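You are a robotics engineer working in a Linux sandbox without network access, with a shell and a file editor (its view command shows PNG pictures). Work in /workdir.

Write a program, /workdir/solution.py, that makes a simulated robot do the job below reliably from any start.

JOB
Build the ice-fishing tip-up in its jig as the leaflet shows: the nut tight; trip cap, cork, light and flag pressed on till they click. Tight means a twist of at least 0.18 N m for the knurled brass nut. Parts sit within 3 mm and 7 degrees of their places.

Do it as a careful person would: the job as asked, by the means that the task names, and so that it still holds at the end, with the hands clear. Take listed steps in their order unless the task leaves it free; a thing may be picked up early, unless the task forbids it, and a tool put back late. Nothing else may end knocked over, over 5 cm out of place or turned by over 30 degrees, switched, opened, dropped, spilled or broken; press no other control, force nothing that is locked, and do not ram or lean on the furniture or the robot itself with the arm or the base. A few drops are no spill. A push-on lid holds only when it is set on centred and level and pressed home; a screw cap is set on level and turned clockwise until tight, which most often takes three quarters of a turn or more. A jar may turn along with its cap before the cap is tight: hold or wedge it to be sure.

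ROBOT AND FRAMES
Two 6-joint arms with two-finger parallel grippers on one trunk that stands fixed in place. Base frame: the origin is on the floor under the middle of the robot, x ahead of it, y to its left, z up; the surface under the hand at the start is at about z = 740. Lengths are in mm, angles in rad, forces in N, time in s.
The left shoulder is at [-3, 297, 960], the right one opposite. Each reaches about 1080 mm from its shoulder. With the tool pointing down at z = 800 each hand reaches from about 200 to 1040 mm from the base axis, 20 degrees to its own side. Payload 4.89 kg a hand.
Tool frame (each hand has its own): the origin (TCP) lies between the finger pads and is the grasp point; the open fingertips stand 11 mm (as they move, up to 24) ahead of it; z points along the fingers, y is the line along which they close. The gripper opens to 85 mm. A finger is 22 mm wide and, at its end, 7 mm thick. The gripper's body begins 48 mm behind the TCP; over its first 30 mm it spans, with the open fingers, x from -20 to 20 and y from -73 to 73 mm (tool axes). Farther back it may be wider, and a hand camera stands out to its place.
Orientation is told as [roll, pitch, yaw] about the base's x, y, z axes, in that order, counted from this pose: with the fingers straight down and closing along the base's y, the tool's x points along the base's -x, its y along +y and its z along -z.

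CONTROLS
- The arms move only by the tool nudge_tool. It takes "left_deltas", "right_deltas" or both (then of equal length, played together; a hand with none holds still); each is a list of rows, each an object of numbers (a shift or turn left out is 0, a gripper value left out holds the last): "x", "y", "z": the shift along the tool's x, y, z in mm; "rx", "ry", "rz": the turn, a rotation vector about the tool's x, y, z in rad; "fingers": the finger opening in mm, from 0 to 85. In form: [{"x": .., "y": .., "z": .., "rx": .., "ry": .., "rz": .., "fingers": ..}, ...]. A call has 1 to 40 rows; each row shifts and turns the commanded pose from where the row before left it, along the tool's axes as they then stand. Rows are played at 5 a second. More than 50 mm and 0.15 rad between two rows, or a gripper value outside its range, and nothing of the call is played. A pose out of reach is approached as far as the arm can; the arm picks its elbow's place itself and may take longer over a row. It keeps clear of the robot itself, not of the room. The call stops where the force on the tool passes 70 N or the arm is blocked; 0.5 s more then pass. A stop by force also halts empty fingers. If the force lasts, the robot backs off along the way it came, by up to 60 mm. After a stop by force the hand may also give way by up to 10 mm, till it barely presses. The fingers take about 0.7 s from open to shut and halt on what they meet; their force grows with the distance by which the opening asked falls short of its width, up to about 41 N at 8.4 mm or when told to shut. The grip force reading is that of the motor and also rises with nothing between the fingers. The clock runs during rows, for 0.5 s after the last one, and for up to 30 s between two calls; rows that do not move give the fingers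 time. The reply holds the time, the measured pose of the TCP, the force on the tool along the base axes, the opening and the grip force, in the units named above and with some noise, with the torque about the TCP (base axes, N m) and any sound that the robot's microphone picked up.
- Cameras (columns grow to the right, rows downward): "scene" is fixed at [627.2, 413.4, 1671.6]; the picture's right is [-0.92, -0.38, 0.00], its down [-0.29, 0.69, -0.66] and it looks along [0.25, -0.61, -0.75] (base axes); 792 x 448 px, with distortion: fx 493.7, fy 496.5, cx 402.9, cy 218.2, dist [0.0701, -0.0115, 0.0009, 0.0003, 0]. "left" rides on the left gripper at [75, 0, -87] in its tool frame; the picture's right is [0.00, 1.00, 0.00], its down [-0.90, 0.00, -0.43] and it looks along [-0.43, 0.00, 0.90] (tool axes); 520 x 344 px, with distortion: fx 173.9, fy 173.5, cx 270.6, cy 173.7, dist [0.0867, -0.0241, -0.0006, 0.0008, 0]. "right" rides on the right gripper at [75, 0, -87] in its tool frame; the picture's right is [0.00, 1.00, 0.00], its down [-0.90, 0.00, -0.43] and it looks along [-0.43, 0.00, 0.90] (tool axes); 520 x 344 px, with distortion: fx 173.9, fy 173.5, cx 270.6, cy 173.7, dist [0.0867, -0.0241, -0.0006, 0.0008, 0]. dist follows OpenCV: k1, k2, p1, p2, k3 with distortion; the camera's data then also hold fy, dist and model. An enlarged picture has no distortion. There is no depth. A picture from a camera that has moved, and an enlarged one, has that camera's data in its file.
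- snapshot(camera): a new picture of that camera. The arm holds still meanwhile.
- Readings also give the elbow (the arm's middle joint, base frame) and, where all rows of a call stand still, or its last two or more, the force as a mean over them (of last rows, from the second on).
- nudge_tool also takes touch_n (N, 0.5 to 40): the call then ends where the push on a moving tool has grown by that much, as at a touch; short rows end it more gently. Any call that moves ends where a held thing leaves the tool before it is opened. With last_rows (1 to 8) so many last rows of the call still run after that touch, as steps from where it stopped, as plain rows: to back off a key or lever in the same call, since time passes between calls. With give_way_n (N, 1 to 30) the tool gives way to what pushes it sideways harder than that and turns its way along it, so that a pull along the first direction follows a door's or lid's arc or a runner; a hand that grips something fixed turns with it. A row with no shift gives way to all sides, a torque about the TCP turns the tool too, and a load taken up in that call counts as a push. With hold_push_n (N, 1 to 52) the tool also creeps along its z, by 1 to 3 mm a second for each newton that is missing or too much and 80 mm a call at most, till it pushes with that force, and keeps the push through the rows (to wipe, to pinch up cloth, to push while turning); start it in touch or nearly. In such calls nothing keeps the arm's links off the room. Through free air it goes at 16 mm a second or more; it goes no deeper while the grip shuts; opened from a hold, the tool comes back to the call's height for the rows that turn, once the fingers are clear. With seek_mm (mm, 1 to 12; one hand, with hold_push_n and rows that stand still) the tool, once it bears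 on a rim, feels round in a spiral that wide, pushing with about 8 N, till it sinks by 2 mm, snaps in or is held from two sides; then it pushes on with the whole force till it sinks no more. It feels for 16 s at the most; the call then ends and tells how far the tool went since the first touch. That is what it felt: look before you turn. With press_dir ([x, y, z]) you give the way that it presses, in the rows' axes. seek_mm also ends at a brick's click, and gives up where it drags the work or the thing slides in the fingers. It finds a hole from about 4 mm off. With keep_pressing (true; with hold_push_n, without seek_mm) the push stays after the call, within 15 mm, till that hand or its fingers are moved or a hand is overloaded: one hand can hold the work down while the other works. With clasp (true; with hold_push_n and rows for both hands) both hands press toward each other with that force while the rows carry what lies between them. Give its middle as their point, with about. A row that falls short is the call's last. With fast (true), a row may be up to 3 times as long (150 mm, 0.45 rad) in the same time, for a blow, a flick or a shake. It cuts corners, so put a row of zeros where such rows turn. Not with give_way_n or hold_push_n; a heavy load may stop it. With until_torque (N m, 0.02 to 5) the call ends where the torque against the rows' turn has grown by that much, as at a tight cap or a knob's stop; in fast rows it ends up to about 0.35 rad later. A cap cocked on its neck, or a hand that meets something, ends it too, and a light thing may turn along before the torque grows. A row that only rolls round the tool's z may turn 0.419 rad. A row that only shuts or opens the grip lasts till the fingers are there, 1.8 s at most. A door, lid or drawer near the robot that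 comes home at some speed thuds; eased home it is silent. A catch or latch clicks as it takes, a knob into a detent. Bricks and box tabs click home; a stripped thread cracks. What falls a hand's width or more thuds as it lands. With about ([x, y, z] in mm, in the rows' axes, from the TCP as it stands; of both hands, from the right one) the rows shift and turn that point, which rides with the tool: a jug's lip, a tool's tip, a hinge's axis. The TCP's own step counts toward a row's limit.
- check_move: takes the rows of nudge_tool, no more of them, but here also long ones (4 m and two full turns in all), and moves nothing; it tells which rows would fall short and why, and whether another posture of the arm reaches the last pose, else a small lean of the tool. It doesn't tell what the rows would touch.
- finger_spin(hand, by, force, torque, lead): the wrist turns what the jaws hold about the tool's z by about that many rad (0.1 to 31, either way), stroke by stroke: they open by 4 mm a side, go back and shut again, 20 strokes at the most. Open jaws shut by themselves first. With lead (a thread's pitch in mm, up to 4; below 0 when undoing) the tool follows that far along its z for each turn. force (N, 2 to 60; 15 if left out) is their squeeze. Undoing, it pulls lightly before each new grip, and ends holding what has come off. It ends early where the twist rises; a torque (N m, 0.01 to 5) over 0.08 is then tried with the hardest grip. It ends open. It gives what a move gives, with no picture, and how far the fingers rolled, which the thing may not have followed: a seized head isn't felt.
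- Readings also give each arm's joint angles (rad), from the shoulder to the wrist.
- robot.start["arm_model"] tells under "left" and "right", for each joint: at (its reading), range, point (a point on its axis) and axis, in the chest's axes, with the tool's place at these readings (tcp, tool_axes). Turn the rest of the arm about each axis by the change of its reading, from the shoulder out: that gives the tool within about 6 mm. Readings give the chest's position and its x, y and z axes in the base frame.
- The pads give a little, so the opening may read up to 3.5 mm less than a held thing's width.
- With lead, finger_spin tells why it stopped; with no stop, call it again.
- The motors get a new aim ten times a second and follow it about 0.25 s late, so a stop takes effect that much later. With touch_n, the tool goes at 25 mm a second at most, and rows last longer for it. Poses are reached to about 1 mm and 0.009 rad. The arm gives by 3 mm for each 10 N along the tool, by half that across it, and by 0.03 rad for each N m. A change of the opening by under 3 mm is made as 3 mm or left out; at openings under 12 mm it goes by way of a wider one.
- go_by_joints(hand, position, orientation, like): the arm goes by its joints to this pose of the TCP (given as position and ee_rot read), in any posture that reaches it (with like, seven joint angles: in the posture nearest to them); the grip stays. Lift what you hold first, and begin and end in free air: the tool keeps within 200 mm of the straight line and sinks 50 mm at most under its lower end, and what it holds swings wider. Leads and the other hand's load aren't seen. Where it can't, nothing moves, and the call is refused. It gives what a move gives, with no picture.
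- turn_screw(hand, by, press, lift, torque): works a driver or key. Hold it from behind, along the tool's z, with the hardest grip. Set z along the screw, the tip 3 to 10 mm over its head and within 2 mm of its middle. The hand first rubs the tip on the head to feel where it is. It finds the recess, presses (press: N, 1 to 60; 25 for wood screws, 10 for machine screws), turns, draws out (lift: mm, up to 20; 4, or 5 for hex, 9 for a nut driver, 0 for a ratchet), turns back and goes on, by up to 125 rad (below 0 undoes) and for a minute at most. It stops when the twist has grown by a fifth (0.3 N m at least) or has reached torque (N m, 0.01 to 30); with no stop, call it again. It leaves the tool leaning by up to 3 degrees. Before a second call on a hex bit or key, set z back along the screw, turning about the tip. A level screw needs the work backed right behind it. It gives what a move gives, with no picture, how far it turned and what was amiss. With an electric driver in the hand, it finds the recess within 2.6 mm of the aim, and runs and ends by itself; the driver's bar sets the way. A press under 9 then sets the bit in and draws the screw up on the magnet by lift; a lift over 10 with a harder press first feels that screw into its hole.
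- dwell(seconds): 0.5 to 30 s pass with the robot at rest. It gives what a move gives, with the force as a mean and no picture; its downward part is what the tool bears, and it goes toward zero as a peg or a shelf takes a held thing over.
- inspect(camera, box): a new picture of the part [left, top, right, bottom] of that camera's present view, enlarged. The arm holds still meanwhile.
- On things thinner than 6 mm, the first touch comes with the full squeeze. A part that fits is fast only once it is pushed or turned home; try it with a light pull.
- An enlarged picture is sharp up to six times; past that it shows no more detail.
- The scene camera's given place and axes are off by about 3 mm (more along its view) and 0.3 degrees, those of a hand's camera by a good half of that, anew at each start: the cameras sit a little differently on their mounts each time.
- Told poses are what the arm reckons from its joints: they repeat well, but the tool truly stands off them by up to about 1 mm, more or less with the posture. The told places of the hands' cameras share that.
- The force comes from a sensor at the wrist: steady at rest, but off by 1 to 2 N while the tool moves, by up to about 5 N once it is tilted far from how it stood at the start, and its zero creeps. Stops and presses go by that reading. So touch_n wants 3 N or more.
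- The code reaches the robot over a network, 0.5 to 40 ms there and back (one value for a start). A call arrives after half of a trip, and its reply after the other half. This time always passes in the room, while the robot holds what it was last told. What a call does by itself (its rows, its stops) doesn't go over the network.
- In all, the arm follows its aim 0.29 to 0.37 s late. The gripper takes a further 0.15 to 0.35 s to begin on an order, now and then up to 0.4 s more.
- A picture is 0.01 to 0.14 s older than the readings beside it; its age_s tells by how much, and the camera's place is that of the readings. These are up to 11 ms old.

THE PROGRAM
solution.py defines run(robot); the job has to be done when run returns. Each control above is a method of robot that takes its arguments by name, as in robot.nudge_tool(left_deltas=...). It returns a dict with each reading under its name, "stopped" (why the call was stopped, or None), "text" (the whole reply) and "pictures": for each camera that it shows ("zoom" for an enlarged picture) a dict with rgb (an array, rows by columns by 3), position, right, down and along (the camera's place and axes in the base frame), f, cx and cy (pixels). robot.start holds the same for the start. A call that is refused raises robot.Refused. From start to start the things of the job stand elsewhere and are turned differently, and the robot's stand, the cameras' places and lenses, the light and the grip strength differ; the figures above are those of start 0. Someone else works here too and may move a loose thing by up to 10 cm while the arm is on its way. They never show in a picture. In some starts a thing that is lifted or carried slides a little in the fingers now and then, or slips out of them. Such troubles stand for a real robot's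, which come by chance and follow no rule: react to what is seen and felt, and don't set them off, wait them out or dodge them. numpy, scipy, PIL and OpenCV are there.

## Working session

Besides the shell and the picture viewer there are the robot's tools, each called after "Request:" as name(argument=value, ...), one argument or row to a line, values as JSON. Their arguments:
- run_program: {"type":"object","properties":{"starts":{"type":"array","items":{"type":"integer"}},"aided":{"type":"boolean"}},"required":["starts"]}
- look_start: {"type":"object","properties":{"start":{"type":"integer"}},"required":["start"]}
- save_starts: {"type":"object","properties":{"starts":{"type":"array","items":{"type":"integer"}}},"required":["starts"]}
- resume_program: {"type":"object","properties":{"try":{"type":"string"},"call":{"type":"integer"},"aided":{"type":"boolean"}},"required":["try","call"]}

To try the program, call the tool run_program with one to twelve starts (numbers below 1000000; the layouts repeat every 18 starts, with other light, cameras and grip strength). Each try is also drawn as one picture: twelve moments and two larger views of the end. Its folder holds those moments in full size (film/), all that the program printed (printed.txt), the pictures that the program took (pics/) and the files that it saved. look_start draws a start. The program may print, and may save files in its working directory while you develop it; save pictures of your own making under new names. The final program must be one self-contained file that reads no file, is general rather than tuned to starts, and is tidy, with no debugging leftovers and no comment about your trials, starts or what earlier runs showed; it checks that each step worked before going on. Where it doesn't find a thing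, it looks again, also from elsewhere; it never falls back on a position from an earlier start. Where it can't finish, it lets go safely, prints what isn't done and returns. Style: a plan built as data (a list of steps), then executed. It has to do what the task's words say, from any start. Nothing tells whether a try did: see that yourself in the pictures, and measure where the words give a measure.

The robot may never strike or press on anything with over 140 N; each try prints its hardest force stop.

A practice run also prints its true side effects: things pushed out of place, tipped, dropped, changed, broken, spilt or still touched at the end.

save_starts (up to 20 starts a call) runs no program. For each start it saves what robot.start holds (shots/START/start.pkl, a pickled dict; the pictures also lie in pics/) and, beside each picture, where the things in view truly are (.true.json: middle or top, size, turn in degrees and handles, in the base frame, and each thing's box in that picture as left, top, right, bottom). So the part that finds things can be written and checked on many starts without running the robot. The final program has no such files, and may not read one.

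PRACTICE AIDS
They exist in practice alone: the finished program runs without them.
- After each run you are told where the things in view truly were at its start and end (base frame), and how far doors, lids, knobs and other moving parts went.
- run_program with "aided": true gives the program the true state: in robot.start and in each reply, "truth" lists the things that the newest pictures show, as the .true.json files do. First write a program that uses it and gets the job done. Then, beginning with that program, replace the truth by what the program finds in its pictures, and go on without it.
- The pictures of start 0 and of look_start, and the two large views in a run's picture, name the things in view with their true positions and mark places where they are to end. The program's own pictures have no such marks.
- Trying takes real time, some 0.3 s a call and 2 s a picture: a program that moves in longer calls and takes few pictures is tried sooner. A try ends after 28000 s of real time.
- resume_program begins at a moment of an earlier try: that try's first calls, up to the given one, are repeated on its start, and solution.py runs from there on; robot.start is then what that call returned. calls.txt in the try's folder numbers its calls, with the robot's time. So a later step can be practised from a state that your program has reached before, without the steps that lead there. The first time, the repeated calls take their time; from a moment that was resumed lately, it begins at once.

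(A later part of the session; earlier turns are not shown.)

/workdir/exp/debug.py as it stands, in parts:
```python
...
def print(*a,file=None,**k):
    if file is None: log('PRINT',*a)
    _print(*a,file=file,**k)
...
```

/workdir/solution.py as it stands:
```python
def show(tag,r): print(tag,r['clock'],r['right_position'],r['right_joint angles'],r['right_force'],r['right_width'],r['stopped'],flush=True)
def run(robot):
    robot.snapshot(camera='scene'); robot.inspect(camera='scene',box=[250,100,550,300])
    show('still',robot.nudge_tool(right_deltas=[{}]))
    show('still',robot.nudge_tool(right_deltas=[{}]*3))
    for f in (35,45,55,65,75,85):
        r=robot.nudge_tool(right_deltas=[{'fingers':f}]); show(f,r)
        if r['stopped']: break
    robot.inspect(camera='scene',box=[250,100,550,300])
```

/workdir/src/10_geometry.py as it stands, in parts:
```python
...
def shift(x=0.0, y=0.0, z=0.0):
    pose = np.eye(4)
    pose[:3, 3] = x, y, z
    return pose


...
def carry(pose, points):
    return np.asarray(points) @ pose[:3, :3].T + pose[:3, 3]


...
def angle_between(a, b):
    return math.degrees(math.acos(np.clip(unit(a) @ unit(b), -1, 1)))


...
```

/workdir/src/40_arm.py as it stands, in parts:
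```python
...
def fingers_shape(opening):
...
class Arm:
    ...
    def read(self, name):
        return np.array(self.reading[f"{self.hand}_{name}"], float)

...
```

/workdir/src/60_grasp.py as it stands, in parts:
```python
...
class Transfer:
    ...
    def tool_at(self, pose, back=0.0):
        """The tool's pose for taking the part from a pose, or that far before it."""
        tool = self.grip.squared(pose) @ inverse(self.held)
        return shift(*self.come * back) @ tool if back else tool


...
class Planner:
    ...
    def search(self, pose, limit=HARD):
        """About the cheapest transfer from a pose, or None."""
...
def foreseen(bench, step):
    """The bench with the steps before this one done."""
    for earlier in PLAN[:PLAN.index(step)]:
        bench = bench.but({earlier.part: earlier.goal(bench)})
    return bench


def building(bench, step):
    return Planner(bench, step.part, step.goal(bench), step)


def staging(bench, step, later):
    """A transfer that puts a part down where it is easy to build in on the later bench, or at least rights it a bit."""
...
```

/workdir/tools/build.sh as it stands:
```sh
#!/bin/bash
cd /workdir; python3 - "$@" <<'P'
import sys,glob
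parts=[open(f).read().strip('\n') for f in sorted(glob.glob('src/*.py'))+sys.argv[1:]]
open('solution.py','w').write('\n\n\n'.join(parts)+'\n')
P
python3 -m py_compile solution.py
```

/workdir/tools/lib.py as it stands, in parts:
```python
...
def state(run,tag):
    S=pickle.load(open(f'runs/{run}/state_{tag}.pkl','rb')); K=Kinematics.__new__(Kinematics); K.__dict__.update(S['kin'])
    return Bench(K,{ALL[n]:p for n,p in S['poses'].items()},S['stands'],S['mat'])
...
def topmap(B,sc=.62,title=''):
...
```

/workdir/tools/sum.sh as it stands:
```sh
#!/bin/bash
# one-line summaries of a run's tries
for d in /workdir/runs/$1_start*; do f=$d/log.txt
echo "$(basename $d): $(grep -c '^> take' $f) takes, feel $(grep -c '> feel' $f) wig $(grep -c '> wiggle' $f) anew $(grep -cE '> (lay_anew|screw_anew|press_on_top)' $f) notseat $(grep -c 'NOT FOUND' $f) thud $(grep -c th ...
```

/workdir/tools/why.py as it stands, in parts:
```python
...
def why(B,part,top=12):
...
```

```bash
cd /workdir && cat > /tmp/c1.py <<'E'
exec(open('tools/why.py').read().split("if __name__")[0])
for run,tag,part,p,k in (('022_start5','build2',RED_WASHER,(900,-189.2,744.1),2),('022_start0','build6',STEEL_WASHER,(898.5,-40.9,740),6),('022_start4','build2',RED_WASHER,(908,-148.3,742),2)):
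    B=state(run,tag); B=B.but({part:shift(*p)}); st=PLAN[k]
    t=time.time(); tr=building(B,st).search(B.poses[part]); print(run,'direct',tr and tr.cost,time.time()-t)
    t=time.time(); tr=staging(B,st,foreseen(B,st)); print(run,'staging',tr and tr.cost,time.time()-t)
    if tr:
        T=tr.tool_at(B.poses[part]); print(angle_between(T[:3,2],-Z),T[:3,3],carry(T,fingers_shape(28).hull)[:,2].min())
    why(B,part,5)
    cv2.imwrite(f'/tmp/map_{run}.png',topmap(B,title=run)[:,:,::-1])
im=np.hstack([cv2.imread(f'/tmp/map_022_start{s}.png') for s in (5,0,4)]); cv2.imwrite('/tmp/maps.png',im)
E
python /tmp/c1.py
```

```text
022_start5 direct None 3.6764049530029297
022_start5 staging None 9.731638193130493
red drag washer Counter({'fing': 652, 'reach': 342, 'body': 14})
[  inf  -2.2   2.8   0.1  28.    3.8   0.    0.   75.  768.4] body
[  inf  -2.2   2.8   0.2  28.    3.8   0.    0.   75.  768.4] body
[  inf  -2.2   2.9   0.1  28.    3.8   0.    7.5  75.  769.6] body
[  inf  -2.2   2.9   0.2  28.    3.8   0.    7.5  75.  769.6] body
[  inf  -2.2   3.1   0.4  28.    3.8   0.   15.  -90.  770.5] body
022_start0 direct 4.0645508304300515 0.344451904296875
022_start0 staging 3.4410179768692837 0.4667043685913086
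14.999999999999996 [900.37 -41.98 766.64] 741.2897777478869
steel top washer Counter({'reach': 184, 'fing': 67, 'ok': 49, 'body': 10, 'arm': 2})
[  3.4  -7.    3.1   0.3  22.    3.8   0.   15.  -30.  766.6] ok
[  3.6  -7.    3.1   0.4  22.    3.8   0.   15.  -30.  766.6] ok
[  3.6  -7.    3.4   0.2  22.    3.8   0.   22.5 -30.  767. ] ok
[  3.7  -7.    3.1   0.5  22.    3.8   0.   15.  -45.  766.6] ok
[  3.7  -7.    2.9   0.8  22.    3.8   0.    7.5 -45.  765.8] ok
022_start4 direct 7.206304939675816 0.7069075107574463
022_start4 staging 6.891462494876206 1.0229859352111816
14.99999999999997 [ 908.   -144.67  766.35] 741.0
red drag washer Counter({'fing': 128, 'reach': 52, 'body': 6, 'way/squared': 4, 'ok': 2})
[  4.3  -3.3   1.7   0.9  28.    3.8   0.   15.  -90.  766.4] ok
[  5.   -1.6   1.7   0.5  28.    3.8   0.   15.  -75.  766.4] ok
[  inf  -3.3   1.7   0.9  28.    3.8   0.   15.  -90.  766.4] body
[  inf  -1.6   2.    0.6  28.    3.8   0.    7.5 -90.  766.3] way/squared
[  inf  -1.6   2.    0.6  28.    3.8   0.    7.5 -90.  766.3] body
```

View /tmp/maps.png

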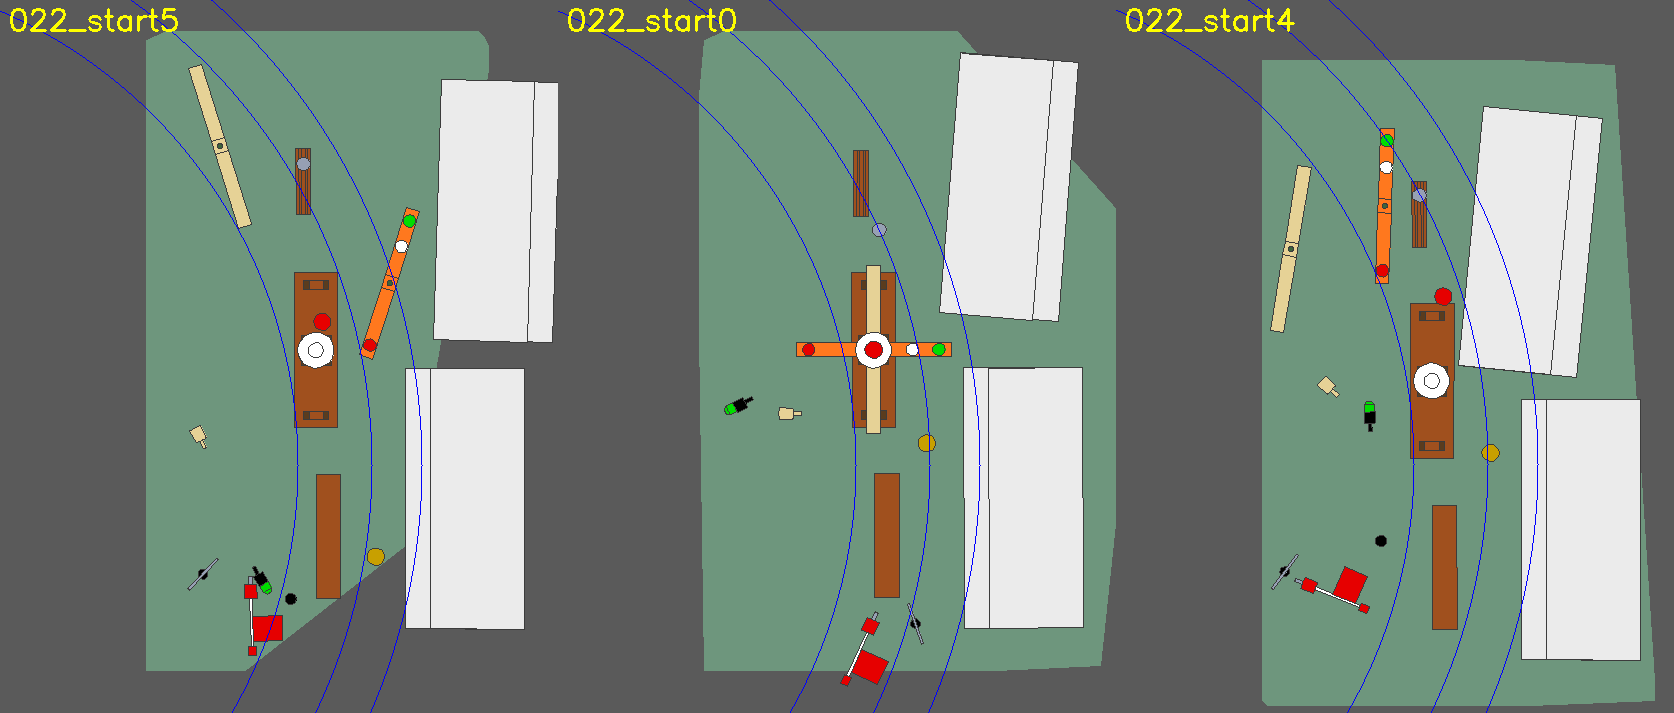

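```bash
cd /workdir && bash tools/build.sh exp/debug.py && python -c "import ast;ast.parse(open('solution.py').read())" && cp -r src exp/src_023 && echo ok
```

```text
ok
```

Request:
run_program(
  starts=[100,101,102,103,104,105,106,107,108,109],
)

```text
start 100: the program ran to its end; ended at 1335 s after 502 calls; force stops 0; side effects: none; picture: runs/025_start100/film.png
truly, at the start (base frame, mm): spool shaft middle [910.0, -460.0, 824.0], turned -90.0 degrees; line spool middle [739.0, -193.0, 758.0], turned -77.0 degrees; red drag washer middle [870.0, 10.0, 756.0], turned -90.0 degrees; black guide tube middle [714.0, -412.0, 758.0], turned -100.0 degrees; pale cross stick middle [673.0, 53.0, 750.0], turned 96.0 degrees; orange flag stick middle [790.0, 139.0, 750.0], turned 95.0 degrees; steel top washer middle [870.0, 65.0, 756.0], turned -90.0 degrees; knurled brass nut middle [758.0, -345.0, 747.0], turned -125.0 degrees; black trip cap middle [814.0, -360.0, 749.0], turned 82.0 degrees; red signal flag middle [1006.0, -545.0, 748.0], turned 92.0 degrees; green strike light middle [791.0, -671.0, 749.0], turned -22.0 degrees; hook cork middle [932.0, -354.0, 749.0], turned -102.0 degrees
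truly, at the end (base frame, mm): spool shaft middle [890.0, -235.0, 825.0], turned -93.0 degrees; line spool middle [890.0, -235.0, 793.0], turned 41.0 degrees; red drag washer middle [890.0, -235.0, 813.0], turned 93.0 degrees; black guide tube middle [889.0, -235.0, 833.0], turned -73.0 degrees; pale cross stick middle [890.0, -235.0, 861.0], turned -90.0 degrees; orange flag stick middle [890.0, -235.0, 861.0], turned 180.0 degrees; steel top washer middle [890.0, -235.0, 873.0], turned 180.0 degrees; knurled brass nut middle [889.0, -235.0, 882.0], turned -158.0 degrees; black trip cap middle [889.0, -235.0, 904.0], turned -3.0 degrees; red signal flag middle [765.0, -235.0, 920.0], turned -178.0 degrees; green strike light middle [995.0, -235.0, 882.0], turned -180.0 degrees; hook cork middle [952.0, -235.0, 875.0], turned -114.0 degrees
Setback: there is no free way for the arm.
The tip-up is built.

start 101: the program ran to its end; ended at 978 s after 399 calls; force stops 0; side effects: none; picture: runs/025_start101/film.png
truly, at the start (base frame, mm): spool shaft middle [910.0, -560.0, 824.0], turned -90.0 degrees; line spool middle [771.0, -512.0, 758.0], turned -163.0 degrees; red drag washer middle [870.0, -90.0, 756.0], turned -90.0 degrees; black guide tube middle [678.0, -545.0, 758.0], turned 133.0 degrees; pale cross stick middle [703.0, -90.0, 750.0], turned -64.0 degrees; orange flag stick middle [941.0, -30.0, 750.0], turned 93.0 degrees; steel top washer middle [870.0, -35.0, 756.0], turned -90.0 degrees; knurled brass nut middle [714.0, -591.0, 747.0], turned 175.0 degrees; black trip cap middle [782.0, -270.0, 749.0], turned -45.0 degrees; red signal flag middle [841.0, -494.0, 746.0], turned -138.0 degrees; green strike light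 middle [751.0, -378.0, 749.0], turned -80.0 degrees; hook cork middle [689.0, -478.0, 749.0], turned -80.0 degrees
truly, at the end (base frame, mm): spool shaft middle [890.0, -335.0, 825.0], turned -93.0 degrees; line spool middle [889.0, -335.0, 793.0], turned 75.0 degrees; red drag washer middle [890.0, -334.0, 813.0], turned 175.0 degrees; black guide tube middle [890.0, -335.0, 833.0], turned 160.0 degrees; pale cross stick middle [890.0, -335.0, 861.0], turned -90.0 degrees; orange flag stick middle [890.0, -335.0, 861.0], turned 180.0 degrees; steel top washer middle [890.0, -335.0, 873.0], turned 168.0 degrees; knurled brass nut middle [890.0, -335.0, 882.0], turned 162.0 degrees; black trip cap middle [890.0, -335.0, 904.0], turned 0.0 degrees; red signal flag middle [766.0, -335.0, 921.0], turned -178.0 degrees; green strike light middle [995.0, -335.0, 881.0], turned -179.0 degrees; hook cork middle [952.0, -335.0, 875.0], turned -168.0 degrees
The tip-up is built.

start 102: the program ran to its end; ended at 1092 s after 435 calls; force stops 0; side effects: none; picture: runs/025_start102/film.png
truly, at the start (base frame, mm): spool shaft middle [910.0, -460.0, 824.0], turned -90.0 degrees; line spool middle [858.0, -679.0, 758.0], turned -139.0 degrees; red drag washer middle [870.0, 10.0, 756.0], turned -90.0 degrees; black guide tube middle [694.0, -262.0, 758.0], turned 168.0 degrees; pale cross stick middle [654.0, 31.0, 750.0], turned -101.0 degrees; orange flag stick middle [759.0, -158.0, 750.0], turned -95.0 degrees; steel top washer middle [870.0, 65.0, 756.0], turned -90.0 degrees; knurled brass nut middle [710.0, -460.0, 747.0], turned 125.0 degrees; black trip cap middle [968.0, -371.0, 749.0], turned -58.0 degrees; red signal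 flag middle [959.0, -592.0, 746.0], turned 167.0 degrees; green strike light middle [879.0, -322.0, 754.0], turned -5.0 degrees; hook cork middle [874.0, -596.0, 749.0], turned -165.0 degrees; tin of beeswax middle [690.0, -850.0, 737.0], turned 0.0 degrees
truly, at the end (base frame, mm): spool shaft middle [890.0, -235.0, 825.0], turned -92.0 degrees; line spool middle [890.0, -235.0, 793.0], turned -127.0 degrees; red drag washer middle [890.0, -235.0, 813.0], turned 175.0 degrees; black guide tube middle [889.0, -235.0, 833.0], turned 165.0 degrees; pale cross stick middle [890.0, -235.0, 861.0], turned -90.0 degrees; orange flag stick middle [890.0, -235.0, 861.0], turned -180.0 degrees; steel top washer middle [890.0, -235.0, 873.0], turned -180.0 degrees; knurled brass nut middle [890.0, -235.0, 882.0], turned 120.0 degrees; black trip cap middle [890.0, -235.0, 904.0], turned 0.0 degrees; red signal flag middle [765.0, -236.0, 921.0], turned -178.0 degrees; green strike light middle [995.0, -234.0, 882.0], turned -151.0 degrees; hook cork middle [952.0, -235.0, 875.0], turned -98.0 degrees
The tip-up is built.

start 103: the program ran to its end; ended at 1121 s after 463 calls; force stops 0; side effects: none; picture: runs/025_start103/film.png
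truly, at the start (base frame, mm): spool shaft middle [910.0, -460.0, 824.0], turned -90.0 degrees; line spool middle [750.0, -497.0, 758.0], turned 88.0 degrees; red drag washer middle [870.0, 10.0, 756.0], turned -90.0 degrees; black guide tube middle [751.0, -343.0, 758.0], turned 116.0 degrees; pale cross stick middle [712.0, 28.0, 750.0], turned -88.0 degrees; orange flag stick middle [798.0, 70.0, 750.0], turned 105.0 degrees; steel top washer middle [870.0, 65.0, 756.0], turned -90.0 degrees; knurled brass nut middle [836.0, -561.0, 747.0], turned 122.0 degrees; black trip cap middle [826.0, -670.0, 749.0], turned 141.0 degrees; red signal flag middle [810.0, -333.0, 749.0], turned -92.0 degrees; green strike light middle [959.0, -506.0, 749.0], turned -64.0 degrees; hook cork middle [822.0, -615.0, 749.0], turned -54.0 degrees
truly, at the end (base frame, mm): spool shaft middle [890.0, -235.0, 825.0], turned -92.0 degrees; line spool middle [890.0, -235.0, 793.0], turned -125.0 degrees; red drag washer middle [890.0, -235.0, 813.0], turned -157.0 degrees; black guide tube middle [890.0, -235.0, 833.0], turned 113.0 degrees; pale cross stick middle [890.0, -234.0, 861.0], turned -90.0 degrees; orange flag stick middle [890.0, -235.0, 861.0], turned -180.0 degrees; steel top washer middle [890.0, -235.0, 873.0], turned 180.0 degrees; knurled brass nut middle [890.0, -235.0, 882.0], turned 103.0 degrees; black trip cap middle [890.0, -235.0, 904.0], turned 179.0 degrees; red signal flag middle [766.0, -235.0, 921.0], turned -179.0 degrees; green strike light middle [995.0, -234.0, 881.0], turned -179.0 degrees; hook cork middle [952.0, -234.0, 875.0], turned 26.0 degrees
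Setback: the orange flag stick has turned in the fingers.
The tip-up is built.

start 104: the program ran to its end; ended at 1165 s after 476 calls; force stops 0; side effects: none; picture: runs/025_start104/film.png
truly, at the start (base frame, mm): spool shaft middle [910.0, -560.0, 824.0], turned -90.0 degrees; line spool middle [811.0, -600.0, 758.0], turned -5.0 degrees; red drag washer middle [870.0, -90.0, 756.0], turned -90.0 degrees; black guide tube middle [650.0, -544.0, 758.0], turned -85.0 degrees; pale cross stick middle [719.0, -113.0, 750.0], turned -120.0 degrees; orange flag stick middle [1030.0, -189.0, 750.0], turned 88.0 degrees; steel top washer middle [870.0, -35.0, 756.0], turned -90.0 degrees; knurled brass nut middle [967.0, -666.0, 747.0], turned -168.0 degrees; black trip cap middle [674.0, -614.0, 749.0], turned -162.0 degrees; red signal flag middle [827.0, -438.0, 748.0], turned 9.0 degrees; green strike light middle [950.0, -557.0, 749.0], turned 57.0 degrees; hook cork middle [843.0, -493.0, 749.0], turned -107.0 degrees
truly, at the end (base frame, mm): spool shaft middle [890.0, -335.0, 825.0], turned -92.0 degrees; line spool middle [891.0, -335.0, 793.0], turned -67.0 degrees; red drag washer middle [890.0, -335.0, 813.0], turned -153.0 degrees; black guide tube middle [890.0, -335.0, 833.0], turned -57.0 degrees; pale cross stick middle [890.0, -335.0, 861.0], turned 90.0 degrees; orange flag stick middle [890.0, -335.0, 861.0], turned -180.0 degrees; steel top washer middle [890.0, -335.0, 873.0], turned 166.0 degrees; knurled brass nut middle [890.0, -335.0, 882.0], turned 178.0 degrees; black trip cap middle [890.0, -335.0, 904.0], turned 178.0 degrees; red signal flag middle [765.0, -336.0, 921.0], turned -179.0 degrees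; green strike light middle [995.0, -334.0, 881.0], turned -179.0 degrees; hook cork middle [952.0, -335.0, 875.0], turned -170.0 degrees
The tip-up is built.

start 105: the program ran to its end; ended at 1086 s after 443 calls; force stops 0; side effects: none; picture: runs/025_start105/film.png
truly, at the start (base frame, mm): spool shaft middle [910.0, -460.0, 824.0], turned -90.0 degrees; line spool middle [976.0, -315.0, 758.0], turned 3.0 degrees; red drag washer middle [870.0, 10.0, 756.0], turned -90.0 degrees; black guide tube middle [826.0, -471.0, 758.0], turned 157.0 degrees; pale cross stick middle [734.0, -221.0, 750.0], turned -84.0 degrees; orange flag stick middle [798.0, 50.0, 750.0], turned 89.0 degrees; steel top washer middle [870.0, 65.0, 756.0], turned -90.0 degrees; knurled brass nut middle [1001.0, -597.0, 747.0], turned 61.0 degrees; black trip cap middle [656.0, -151.0, 749.0], turned 21.0 degrees; red signal flag middle [978.0, -624.0, 746.0], turned -9.0 degrees; green strike light middle [951.0, -509.0, 749.0], turned 39.0 degrees; hook cork middle [839.0, -531.0, 749.0], turned -165.0 degrees
truly, at the end (base frame, mm): spool shaft middle [890.0, -235.0, 825.0], turned -93.0 degrees; line spool middle [890.0, -235.0, 793.0], turned 30.0 degrees; red drag washer middle [890.0, -235.0, 813.0], turned -87.0 degrees; black guide tube middle [890.0, -235.0, 833.0], turned -177.0 degrees; pale cross stick middle [889.0, -235.0, 861.0], turned -90.0 degrees; orange flag stick middle [889.0, -235.0, 861.0], turned 180.0 degrees; steel top washer middle [889.0, -235.0, 873.0], turned 180.0 degrees; knurled brass nut middle [890.0, -235.0, 882.0], turned 70.0 degrees; black trip cap middle [889.0, -235.0, 904.0], turned 3.0 degrees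; red signal flag middle [764.0, -235.0, 921.0], turned -180.0 degrees; green strike light middle [994.0, -235.0, 882.0], turned -180.0 degrees; hook cork middle [951.0, -235.0, 875.0], turned -168.0 degrees
The tip-up is built.

start 106: the program ran to its end; ended at 1106 s after 460 calls; force stops 0; side effects: none; picture: runs/025_start106/film.png
truly, at the start (base frame, mm): spool shaft middle [910.0, -510.0, 824.0], turned -90.0 degrees; line spool middle [836.0, -740.0, 758.0], turned -91.0 degrees; red drag washer middle [870.0, -40.0, 756.0], turned -90.0 degrees; black guide tube middle [811.0, -507.0, 758.0], turned -57.0 degrees; pale cross stick middle [683.0, -171.0, 750.0], turned 108.0 degrees; orange flag stick middle [800.0, -250.0, 750.0], turned 104.0 degrees; steel top washer middle [870.0, 17.0, 756.0], turned -86.0 degrees; knurled brass nut middle [673.0, -359.0, 747.0], turned -95.0 degrees; black trip cap middle [670.0, -506.0, 749.0], turned 76.0 degrees; red signal flag middle [823.0, -400.0, 748.0], turned 78.0 degrees; green strike light middle [807.0, -449.0, 749.0], turned -7.0 degrees; hook cork middle [852.0, -574.0, 749.0], turned -66.0 degrees
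truly, at the end (base frame, mm): spool shaft middle [890.0, -285.0, 825.0], turned -92.0 degrees; line spool middle [890.0, -285.0, 793.0], turned 84.0 degrees; red drag washer middle [889.0, -285.0, 813.0], turned -87.0 degrees; black guide tube middle [889.0, -285.0, 833.0], turned -29.0 degrees; pale cross stick middle [890.0, -285.0, 861.0], turned 90.0 degrees; orange flag stick middle [890.0, -285.0, 861.0], turned -180.0 degrees; steel top washer middle [890.0, -285.0, 873.0], turned -156.0 degrees; knurled brass nut middle [889.0, -285.0, 882.0], turned -151.0 degrees; black trip cap middle [889.0, -285.0, 904.0], turned 180.0 degrees; red signal flag middle [765.0, -285.0, 920.0], turned -180.0 degrees; green strike light middle [994.0, -285.0, 882.0], turned -151.0 degrees; hook cork middle [952.0, -285.0, 875.0], turned 171.0 degrees
Setback: the line spool has moved.
The tip-up is built.

start 107: the program ran to its end; ended at 1071 s after 450 calls; force stops 0; side effects: none; picture: runs/025_start107/film.png
truly, at the start (base frame, mm): spool shaft middle [910.0, -510.0, 824.0], turned -90.0 degrees; line spool middle [960.0, -757.0, 758.0], turned 70.0 degrees; red drag washer middle [870.0, -40.0, 756.0], turned -90.0 degrees; black guide tube middle [808.0, -693.0, 758.0], turned -148.0 degrees; pale cross stick middle [751.0, -155.0, 750.0], turned 107.0 degrees; orange flag stick middle [649.0, -145.0, 750.0], turned 97.0 degrees; steel top washer middle [870.0, 11.0, 756.0], turned -93.0 degrees; knurled brass nut middle [972.0, -573.0, 747.0], turned 73.0 degrees; black trip cap middle [827.0, -506.0, 749.0], turned -102.0 degrees; red signal flag middle [723.0, -618.0, 746.0], turned 33.0 degrees; green strike light middle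 [799.0, -593.0, 749.0], turned -19.0 degrees; hook cork middle [800.0, -306.0, 749.0], turned 40.0 degrees
truly, at the end (base frame, mm): spool shaft middle [890.0, -285.0, 825.0], turned -91.0 degrees; line spool middle [889.0, -284.0, 793.0], turned 99.0 degrees; red drag washer middle [890.0, -285.0, 813.0], turned -92.0 degrees; black guide tube middle [890.0, -285.0, 833.0], turned -120.0 degrees; pale cross stick middle [890.0, -285.0, 861.0], turned 90.0 degrees; orange flag stick middle [890.0, -285.0, 861.0], turned 180.0 degrees; steel top washer middle [890.0, -285.0, 873.0], turned 158.0 degrees; knurled brass nut middle [890.0, -285.0, 882.0], turned 97.0 degrees; black trip cap middle [890.0, -285.0, 904.0], turned 1.0 degrees; red signal flag middle [765.0, -285.0, 921.0], turned -179.0 degrees; green strike light middle [995.0, -286.0, 881.0], turned 171.0 degrees; hook cork middle [952.0, -285.0, 875.0], turned 135.0 degrees
The tip-up is built.

start 108: the program ran to its end; ended at 2338 s after 1084 calls; force stops 0; side effects: none; picture: runs/025_start108/film.png
truly, at the start (base frame, mm): spool shaft middle [910.0, -460.0, 824.0], turned -90.0 degrees; line spool middle [983.0, -267.0, 758.0], turned -64.0 degrees; red drag washer middle [870.0, 10.0, 756.0], turned -90.0 degrees; black guide tube middle [778.0, -403.0, 758.0], turned -75.0 degrees; pale cross stick middle [664.0, -103.0, 750.0], turned 100.0 degrees; orange flag stick middle [798.0, -26.0, 750.0], turned 76.0 degrees; steel top washer middle [870.0, 65.0, 756.0], turned -90.0 degrees; knurled brass nut middle [976.0, -386.0, 747.0], turned -80.0 degrees; black trip cap middle [956.0, -677.0, 749.0], turned 109.0 degrees; red signal flag middle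 [886.0, -724.0, 746.0], turned -23.0 degrees; green strike light middle [672.0, -324.0, 749.0], turned -155.0 degrees; hook cork middle [755.0, -338.0, 749.0], turned 11.0 degrees
truly, at the end (base frame, mm): spool shaft middle [891.0, -235.0, 825.0], turned -91.0 degrees; line spool middle [890.0, -235.0, 793.0], turned 156.0 degrees; red drag washer middle [890.0, -235.0, 813.0], turned 97.0 degrees; black guide tube middle [890.0, -235.0, 833.0], turned -79.0 degrees; pale cross stick middle [891.0, -235.0, 861.0], turned 90.0 degrees; orange flag stick middle [891.0, -235.0, 861.0], turned -180.0 degrees; steel top washer middle [891.0, -235.0, 873.0], turned -169.0 degrees; knurled brass nut middle [891.0, -235.0, 882.0], turned -90.0 degrees; black trip cap middle [891.0, -235.0, 904.0], turned -179.0 degrees; red signal flag middle [886.0, -724.0, 746.0], turned -23.0 degrees; green strike light middle [996.0, -234.0, 881.0], turned -174.0 degrees; hook cork middle [953.0, -235.0, 875.0], turned -87.0 degrees
Setback: the line spool has slipped out.
Setback: the red signal flag isn't found.
Setback: the red signal flag isn't found.
Setback: the red signal flag isn't found.
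Setback: the red signal flag isn't found.
Setback: the red signal flag isn't found.
Setback: the red signal flag isn't found.
Setback: the red signal flag isn't found.
Setback: the red signal flag isn't found.
Setback: the red signal flag isn't found.
Setback: the red signal flag isn't found.
Giving up: the red signal flag can't be put in place.
Not done: red signal flag.

start 109: the program ran to its end; ended at 1019 s after 412 calls; force stops 0; side effects: none; picture: runs/025_start109/film.png
truly, at the start (base frame, mm): spool shaft middle [910.0, -460.0, 824.0], turned -90.0 degrees; line spool middle [975.0, -147.0, 758.0], turned -72.0 degrees; red drag washer middle [870.0, 10.0, 756.0], turned -90.0 degrees; black guide tube middle [833.0, -438.0, 758.0], turned -7.0 degrees; pale cross stick middle [700.0, 35.0, 750.0], turned 70.0 degrees; orange flag stick middle [782.0, 69.0, 750.0], turned 90.0 degrees; steel top washer middle [870.0, 65.0, 756.0], turned -90.0 degrees; knurled brass nut middle [742.0, -513.0, 747.0], turned 40.0 degrees; black trip cap middle [650.0, -625.0, 749.0], turned 95.0 degrees; red signal flag middle [704.0, -613.0, 750.0], turned -78.0 degrees; green strike light middle [866.0, -306.0, 754.0], turned -5.0 degrees; hook cork middle [977.0, -369.0, 749.0], turned 153.0 degrees
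truly, at the end (base frame, mm): spool shaft middle [890.0, -235.0, 825.0], turned -93.0 degrees; line spool middle [890.0, -235.0, 793.0], turned -135.0 degrees; red drag washer middle [890.0, -234.0, 813.0], turned -154.0 degrees; black guide tube middle [890.0, -235.0, 833.0], turned 21.0 degrees; pale cross stick middle [890.0, -235.0, 861.0], turned 90.0 degrees; orange flag stick middle [890.0, -235.0, 861.0], turned 180.0 degrees; steel top washer middle [890.0, -235.0, 873.0], turned 180.0 degrees; knurled brass nut middle [890.0, -235.0, 882.0], turned 28.0 degrees; black trip cap middle [890.0, -235.0, 904.0], turned 0.0 degrees; red signal flag middle [765.0, -235.0, 921.0], turned -180.0 degrees; green strike light middle [995.0, -235.0, 882.0], turned -152.0 degrees; hook cork middle [952.0, -235.0, 875.0], turned -154.0 degrees
The tip-up is built.
```

```bash
cd /workdir && bash tools/sum.sh 025; grep -nE "^spot|flag|PRINT" runs/025_start108/log.txt | cut -c1-230 | head -50; ls runs/025_start108/pics | wc -l; ls runs/025_start108/pics | head -60 | xargs
```

```text
025_start100: 16 takes, feel 1 wig 0 anew 1 notseat 1 thud 0 snaps 14 40 14 22 [1608s]
025_start101: 14 takes, feel 0 wig 0 anew 0 notseat 0 thud 0 snaps 14 22 14 14 [1244s]
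025_start102: 14 takes, feel 0 wig 0 anew 0 notseat 0 thud 0 snaps 14 22 14 22 [1435s]
025_start103: 15 takes, feel 1 wig 1 anew 1 notseat 1 thud 0 snaps 14 40 14 22 [1415s]
025_start104: 17 takes, feel 1 wig 0 anew 0 notseat 0 thud 0 snaps 14 14 14 14 [1428s]
025_start105: 15 takes, feel 0 wig 0 anew 0 notseat 0 thud 0 snaps 14 22 14 22 [1305s]
025_start106: 16 takes, feel 1 wig 0 anew 0 notseat 0 thud 0 snaps 14 22 14 22 [1359s]
025_start107: 15 takes, feel 0 wig 0 anew 1 notseat 0 thud 0 snaps 14 40 14 22 [1281s]
025_start108: 14 takes, feel 0 wig 1 anew 0 notseat 0 thud 0 snaps 14 14 14 [2472s]
025_start109: 14 takes, feel 0 wig 0 anew 0 notseat 0 thud 0 snaps 14 22 14 22 [1342s]
16:spot jig True q 1.11 at [ 891. -235.  740.] up [0. 0. 1.]  [102s]
22:spot shaft holder True q 1.33 at [ 909. -535.  740.] up [ 0. -0.  1.]  [135s]
23:spot orange flag stick True q 1.00 at [797. -26. 740.] up [-0. -0.  1.]  [150s]
24:spot pale cross stick True q 1.28 at [ 663. -103.  740.] up [0. 0. 1.]  [165s]
25:spot line spool True q 1.30 at [ 982. -267.  740.] up [0. 0. 1.]  [174s]
26:spot red signal flag True q 1.04 at [ 892. -658.  753.] up [-0.2  1.  -0. ]  [190s]
27:spot spool shaft True q 0.96 at [ 909. -460.  746.] up [0. 0. 1.]  [198s]
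28:spot green strike light True q 1.01 at [ 693. -313.  750.] up [-1. -0. -0.]  [205s]
29:spot red drag washer True q 1.30 at [869.  10. 754.] up [0. 0. 1.]  [209s]
30:spot steel top washer True q 1.26 at [869.  65. 754.] up [0. 0. 1.]  [216s]
31:spot washer rack True q 0.89 at [869.  37. 740.] up [0. 0. 1.]  [223s]
32:spot black trip cap True q 1.29 at [ 955. -677.  741.] up [-0. -0.  1.]  [233s]
33:spot black guide tube True q 1.08 at [ 777. -403.  741.] up [-0. -0.  1.]  [240s]
34:spot knurled brass nut True q 0.99 at [ 974. -386.  740.] up [-0. -0.  1.]  [247s]
35:spot hook cork True q 1.24 at [ 772. -338.  749.] up [-1.   0.   0.1]  [255s]
78:PRINT Setback: the line spool has slipped out.
202:STEP 5 orange flag stick call 187
203:> locate orange flag stick [679s]
207:> take orange flag stick cost 0.8 w22 tilt 0/0 slide 0.0 goal [ 889.5 -235.6  850.5] [689s]
444:STEP 11 red signal flag call 397
448:> locate red signal flag [1346s]
451:FIT 67 confirm flag moved [ 0.2 -0.3  0.3] [ 0.4 -0.1 -0.2] edge 0.23/0.18 at [ 892.9 -658.7  754.1]  n1 score 0.20 up [-0.2  1.  -0.1]
460:FIT 68 confirm flag moved [-0.5  0.1  1.8] [-5.  -9.1  1.3] edge 0.28/0.21 at [ 890.4 -658.1  751. ]  n2 score 0.24 up [ 0.  1. -0.]
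475:FIT 69 confirm flag moved [-11.    0.9  20.5] [ -4.2 -21.6  -1.2] edge 0.32/0.24 at [ 880.6 -657.6  773.1]  n2 score 0.28 up [ 0.2  1.  -0.1]
491:FIT 70 confirm flag moved [-5.2  1.4  7.5] [1.9 1.5 2.7] edge 0.28/0.18 at [ 884.4 -657.3  764.3]  n2 score 0.24 up [-0.2  1.  -0.1]
492:PRINT Setback: the red signal flag isn't found.
496:> locate red signal flag [1472s]
510:FIT 72 confirm flag moved [-1.   0.1  3.7] [ -2.3 -10.5   2.8] edge 0.26/0.15 at [ 886.9 -657.7  755.5]  n2 score 0.23 up [ 0.   1.  -0.1]
513:FIT 73 confirm flag moved [ 1.3  1.5 10.9] [ -4.2 -25.9  -0.8] edge 0.13/0.12 at [ 824.6 -810.9  748.6]  n2 score 0.11 up [ 0.3 -1.   0.1]
529:FIT 74 confirm flag moved [-1.6  0.2 10.1] [-13.9 -22.9  -1.9] edge 0.37/0.21 at [ 892.5 -658.2  752. ]  n2 score 0.32 up [ 0.3  1.  -0. ]
532:FIT 75 confirm flag moved [-0.1  1.3 -1.8] [ 0.1 -0.1 -2.8] edge 0.34/0.21 at [ 820.2 -809.4  751.4]  n2 score 0.34 up [-0.2 -1.  -0. ]
533:PRINT Setback: the red signal flag isn't found.
537:> locate red signal flag [1570s]
551:FIT 77 confirm flag moved [-4.5  0.7  7.7] [-9.1 -7.3 -4.5] edge 0.36/0.26 at [ 892.7 -658.4  752. ]  n2 score 0.31 up [0. 1. 0.]
554:FIT 78 confirm flag moved [-3.1 -4.2  3.5] [ 2.4 -2.8  3.8] edge 0.27/0.22 at [ 823.1 -820.2  752.2]  n2 score 0.23 up [-0.1 -1.   0. ]
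570:FIT 79 confirm flag moved [-0.7  0.6  2.7] [ -3.5 -10.1   2.7] edge 0.27/0.16 at [ 887.2 -657.2  754.7]  n2 score 0.24 up [ 0.   1.  -0.1]
571:PRINT Setback: the red signal flag isn't found.
575:> locate red signal flag [1654s]
591:FIT 81 confirm flag moved [ 1.8 -0.7  3.7] [ 4.4 -0.5  0.7] edge 0.26/0.11 at [ 893.2 -660.   762.1]  n2 score 0.23 up [-0.2  1.  -0.1]
594:FIT 82 confirm flag moved [ 0.3  0.2 -1. ] [ 0.1 -0.  -0.8] edge 0.28/0.18 at [ 821.7 -811.9  751.9]  n2 score 0.28 up [-0.2 -1.  -0. ]
610:FIT 83 confirm flag moved [-3.4  0.6 27.6] [ 18.8 -18.   -0.8] edge 0.25/0.23 at [ 884.  -664.2  805.2]  n2 score 0.21 up [-0.   0.9 -0.5]
613:FIT 84 confirm flag moved [0.4 2.2 0.9] [-2.9 -3.8 -1.9] edge 0.37/0.21 at [ 820.7 -808.4  751. ]  n2 score 0.32 up [-0.1 -1.  -0. ]
614:PRINT Setback: the red signal flag isn't found.
629:> locate red signal flag [1789s]
643:FIT 86 confirm flag moved [ 1.1 -0.4  4.3] [ 1.4 -6.9  0.7] edge 0.26/0.16 at [ 891.7 -659.1  760.1]  n2 score 0.23 up [-0.1  1.  -0.1]
646:FIT 87 confirm flag moved [-1.   2.8  0. ] [-0.  -0.   0.1] edge 0.18/0.15 at [ 821.8 -810.5  753.2]  n2 score 0.18 up [-0.2 -1.  -0. ]
662:FIT 88 confirm flag moved [-1.  -0.1  3.6] [ -2.5 -10.3   3.2] edge 0.24/0.15 at [ 886.4 -658.   756.5]  n2 score 0.21 up [ 0.   1.  -0.1]
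665:FIT 89 confirm flag moved [ 1.4  1.4 13.4] [ -7.6 -27.6   0.6] edge 0.12/0.11 at [ 824.4 -811.1  748.9]  n2 score 0.10 up [ 0.3 -0.9  0.1]
666:PRINT Setback: the red signal flag isn't found.
670:> locate red signal flag [1889s]
922
000_left.json 000_left.png 000_right.json 000_right.png 000_scene.json 000_scene.png 005_zoom.json 005_zoom.png 007_zoom.json 007_zoom.png 010_zoom.json 010_zoom.png 012_zoom.json 012_zoom.png 015_zoom.json 015_zoom.png 018_zoom.json 018_zoom.png 020_zoom.json 020_zoom.png 023_zoom.json 023_zoom.png 025_zoom.json 025_zoom.png 028_zoom.json 028_zoom.png 030_zoom.json 030_zoom.png 033_zoom.json 033_zoom.png 035_zoom.json 035_zoom.png 038_zoom.json 038_zoom.png 039_zoom.json 039_zoom.png 041_zoom.json 041_zoom.png 042_zoom.json 042_zoom.png 045_zoom.json 045_zoom.png 046_zoom.json 046_zoom.png 048_zoom.json 048_zoom.png 049_zoom.json 049_zoom.png 052_zoom.json 052_zoom.png 053_zoom.json 053_zoom.png 056_zoom.json 056_zoom.png 058_zoom.json 058_zoom.png 062_zoom.json 062_zoom.png 066_zoom.json 066_zoom.png
```

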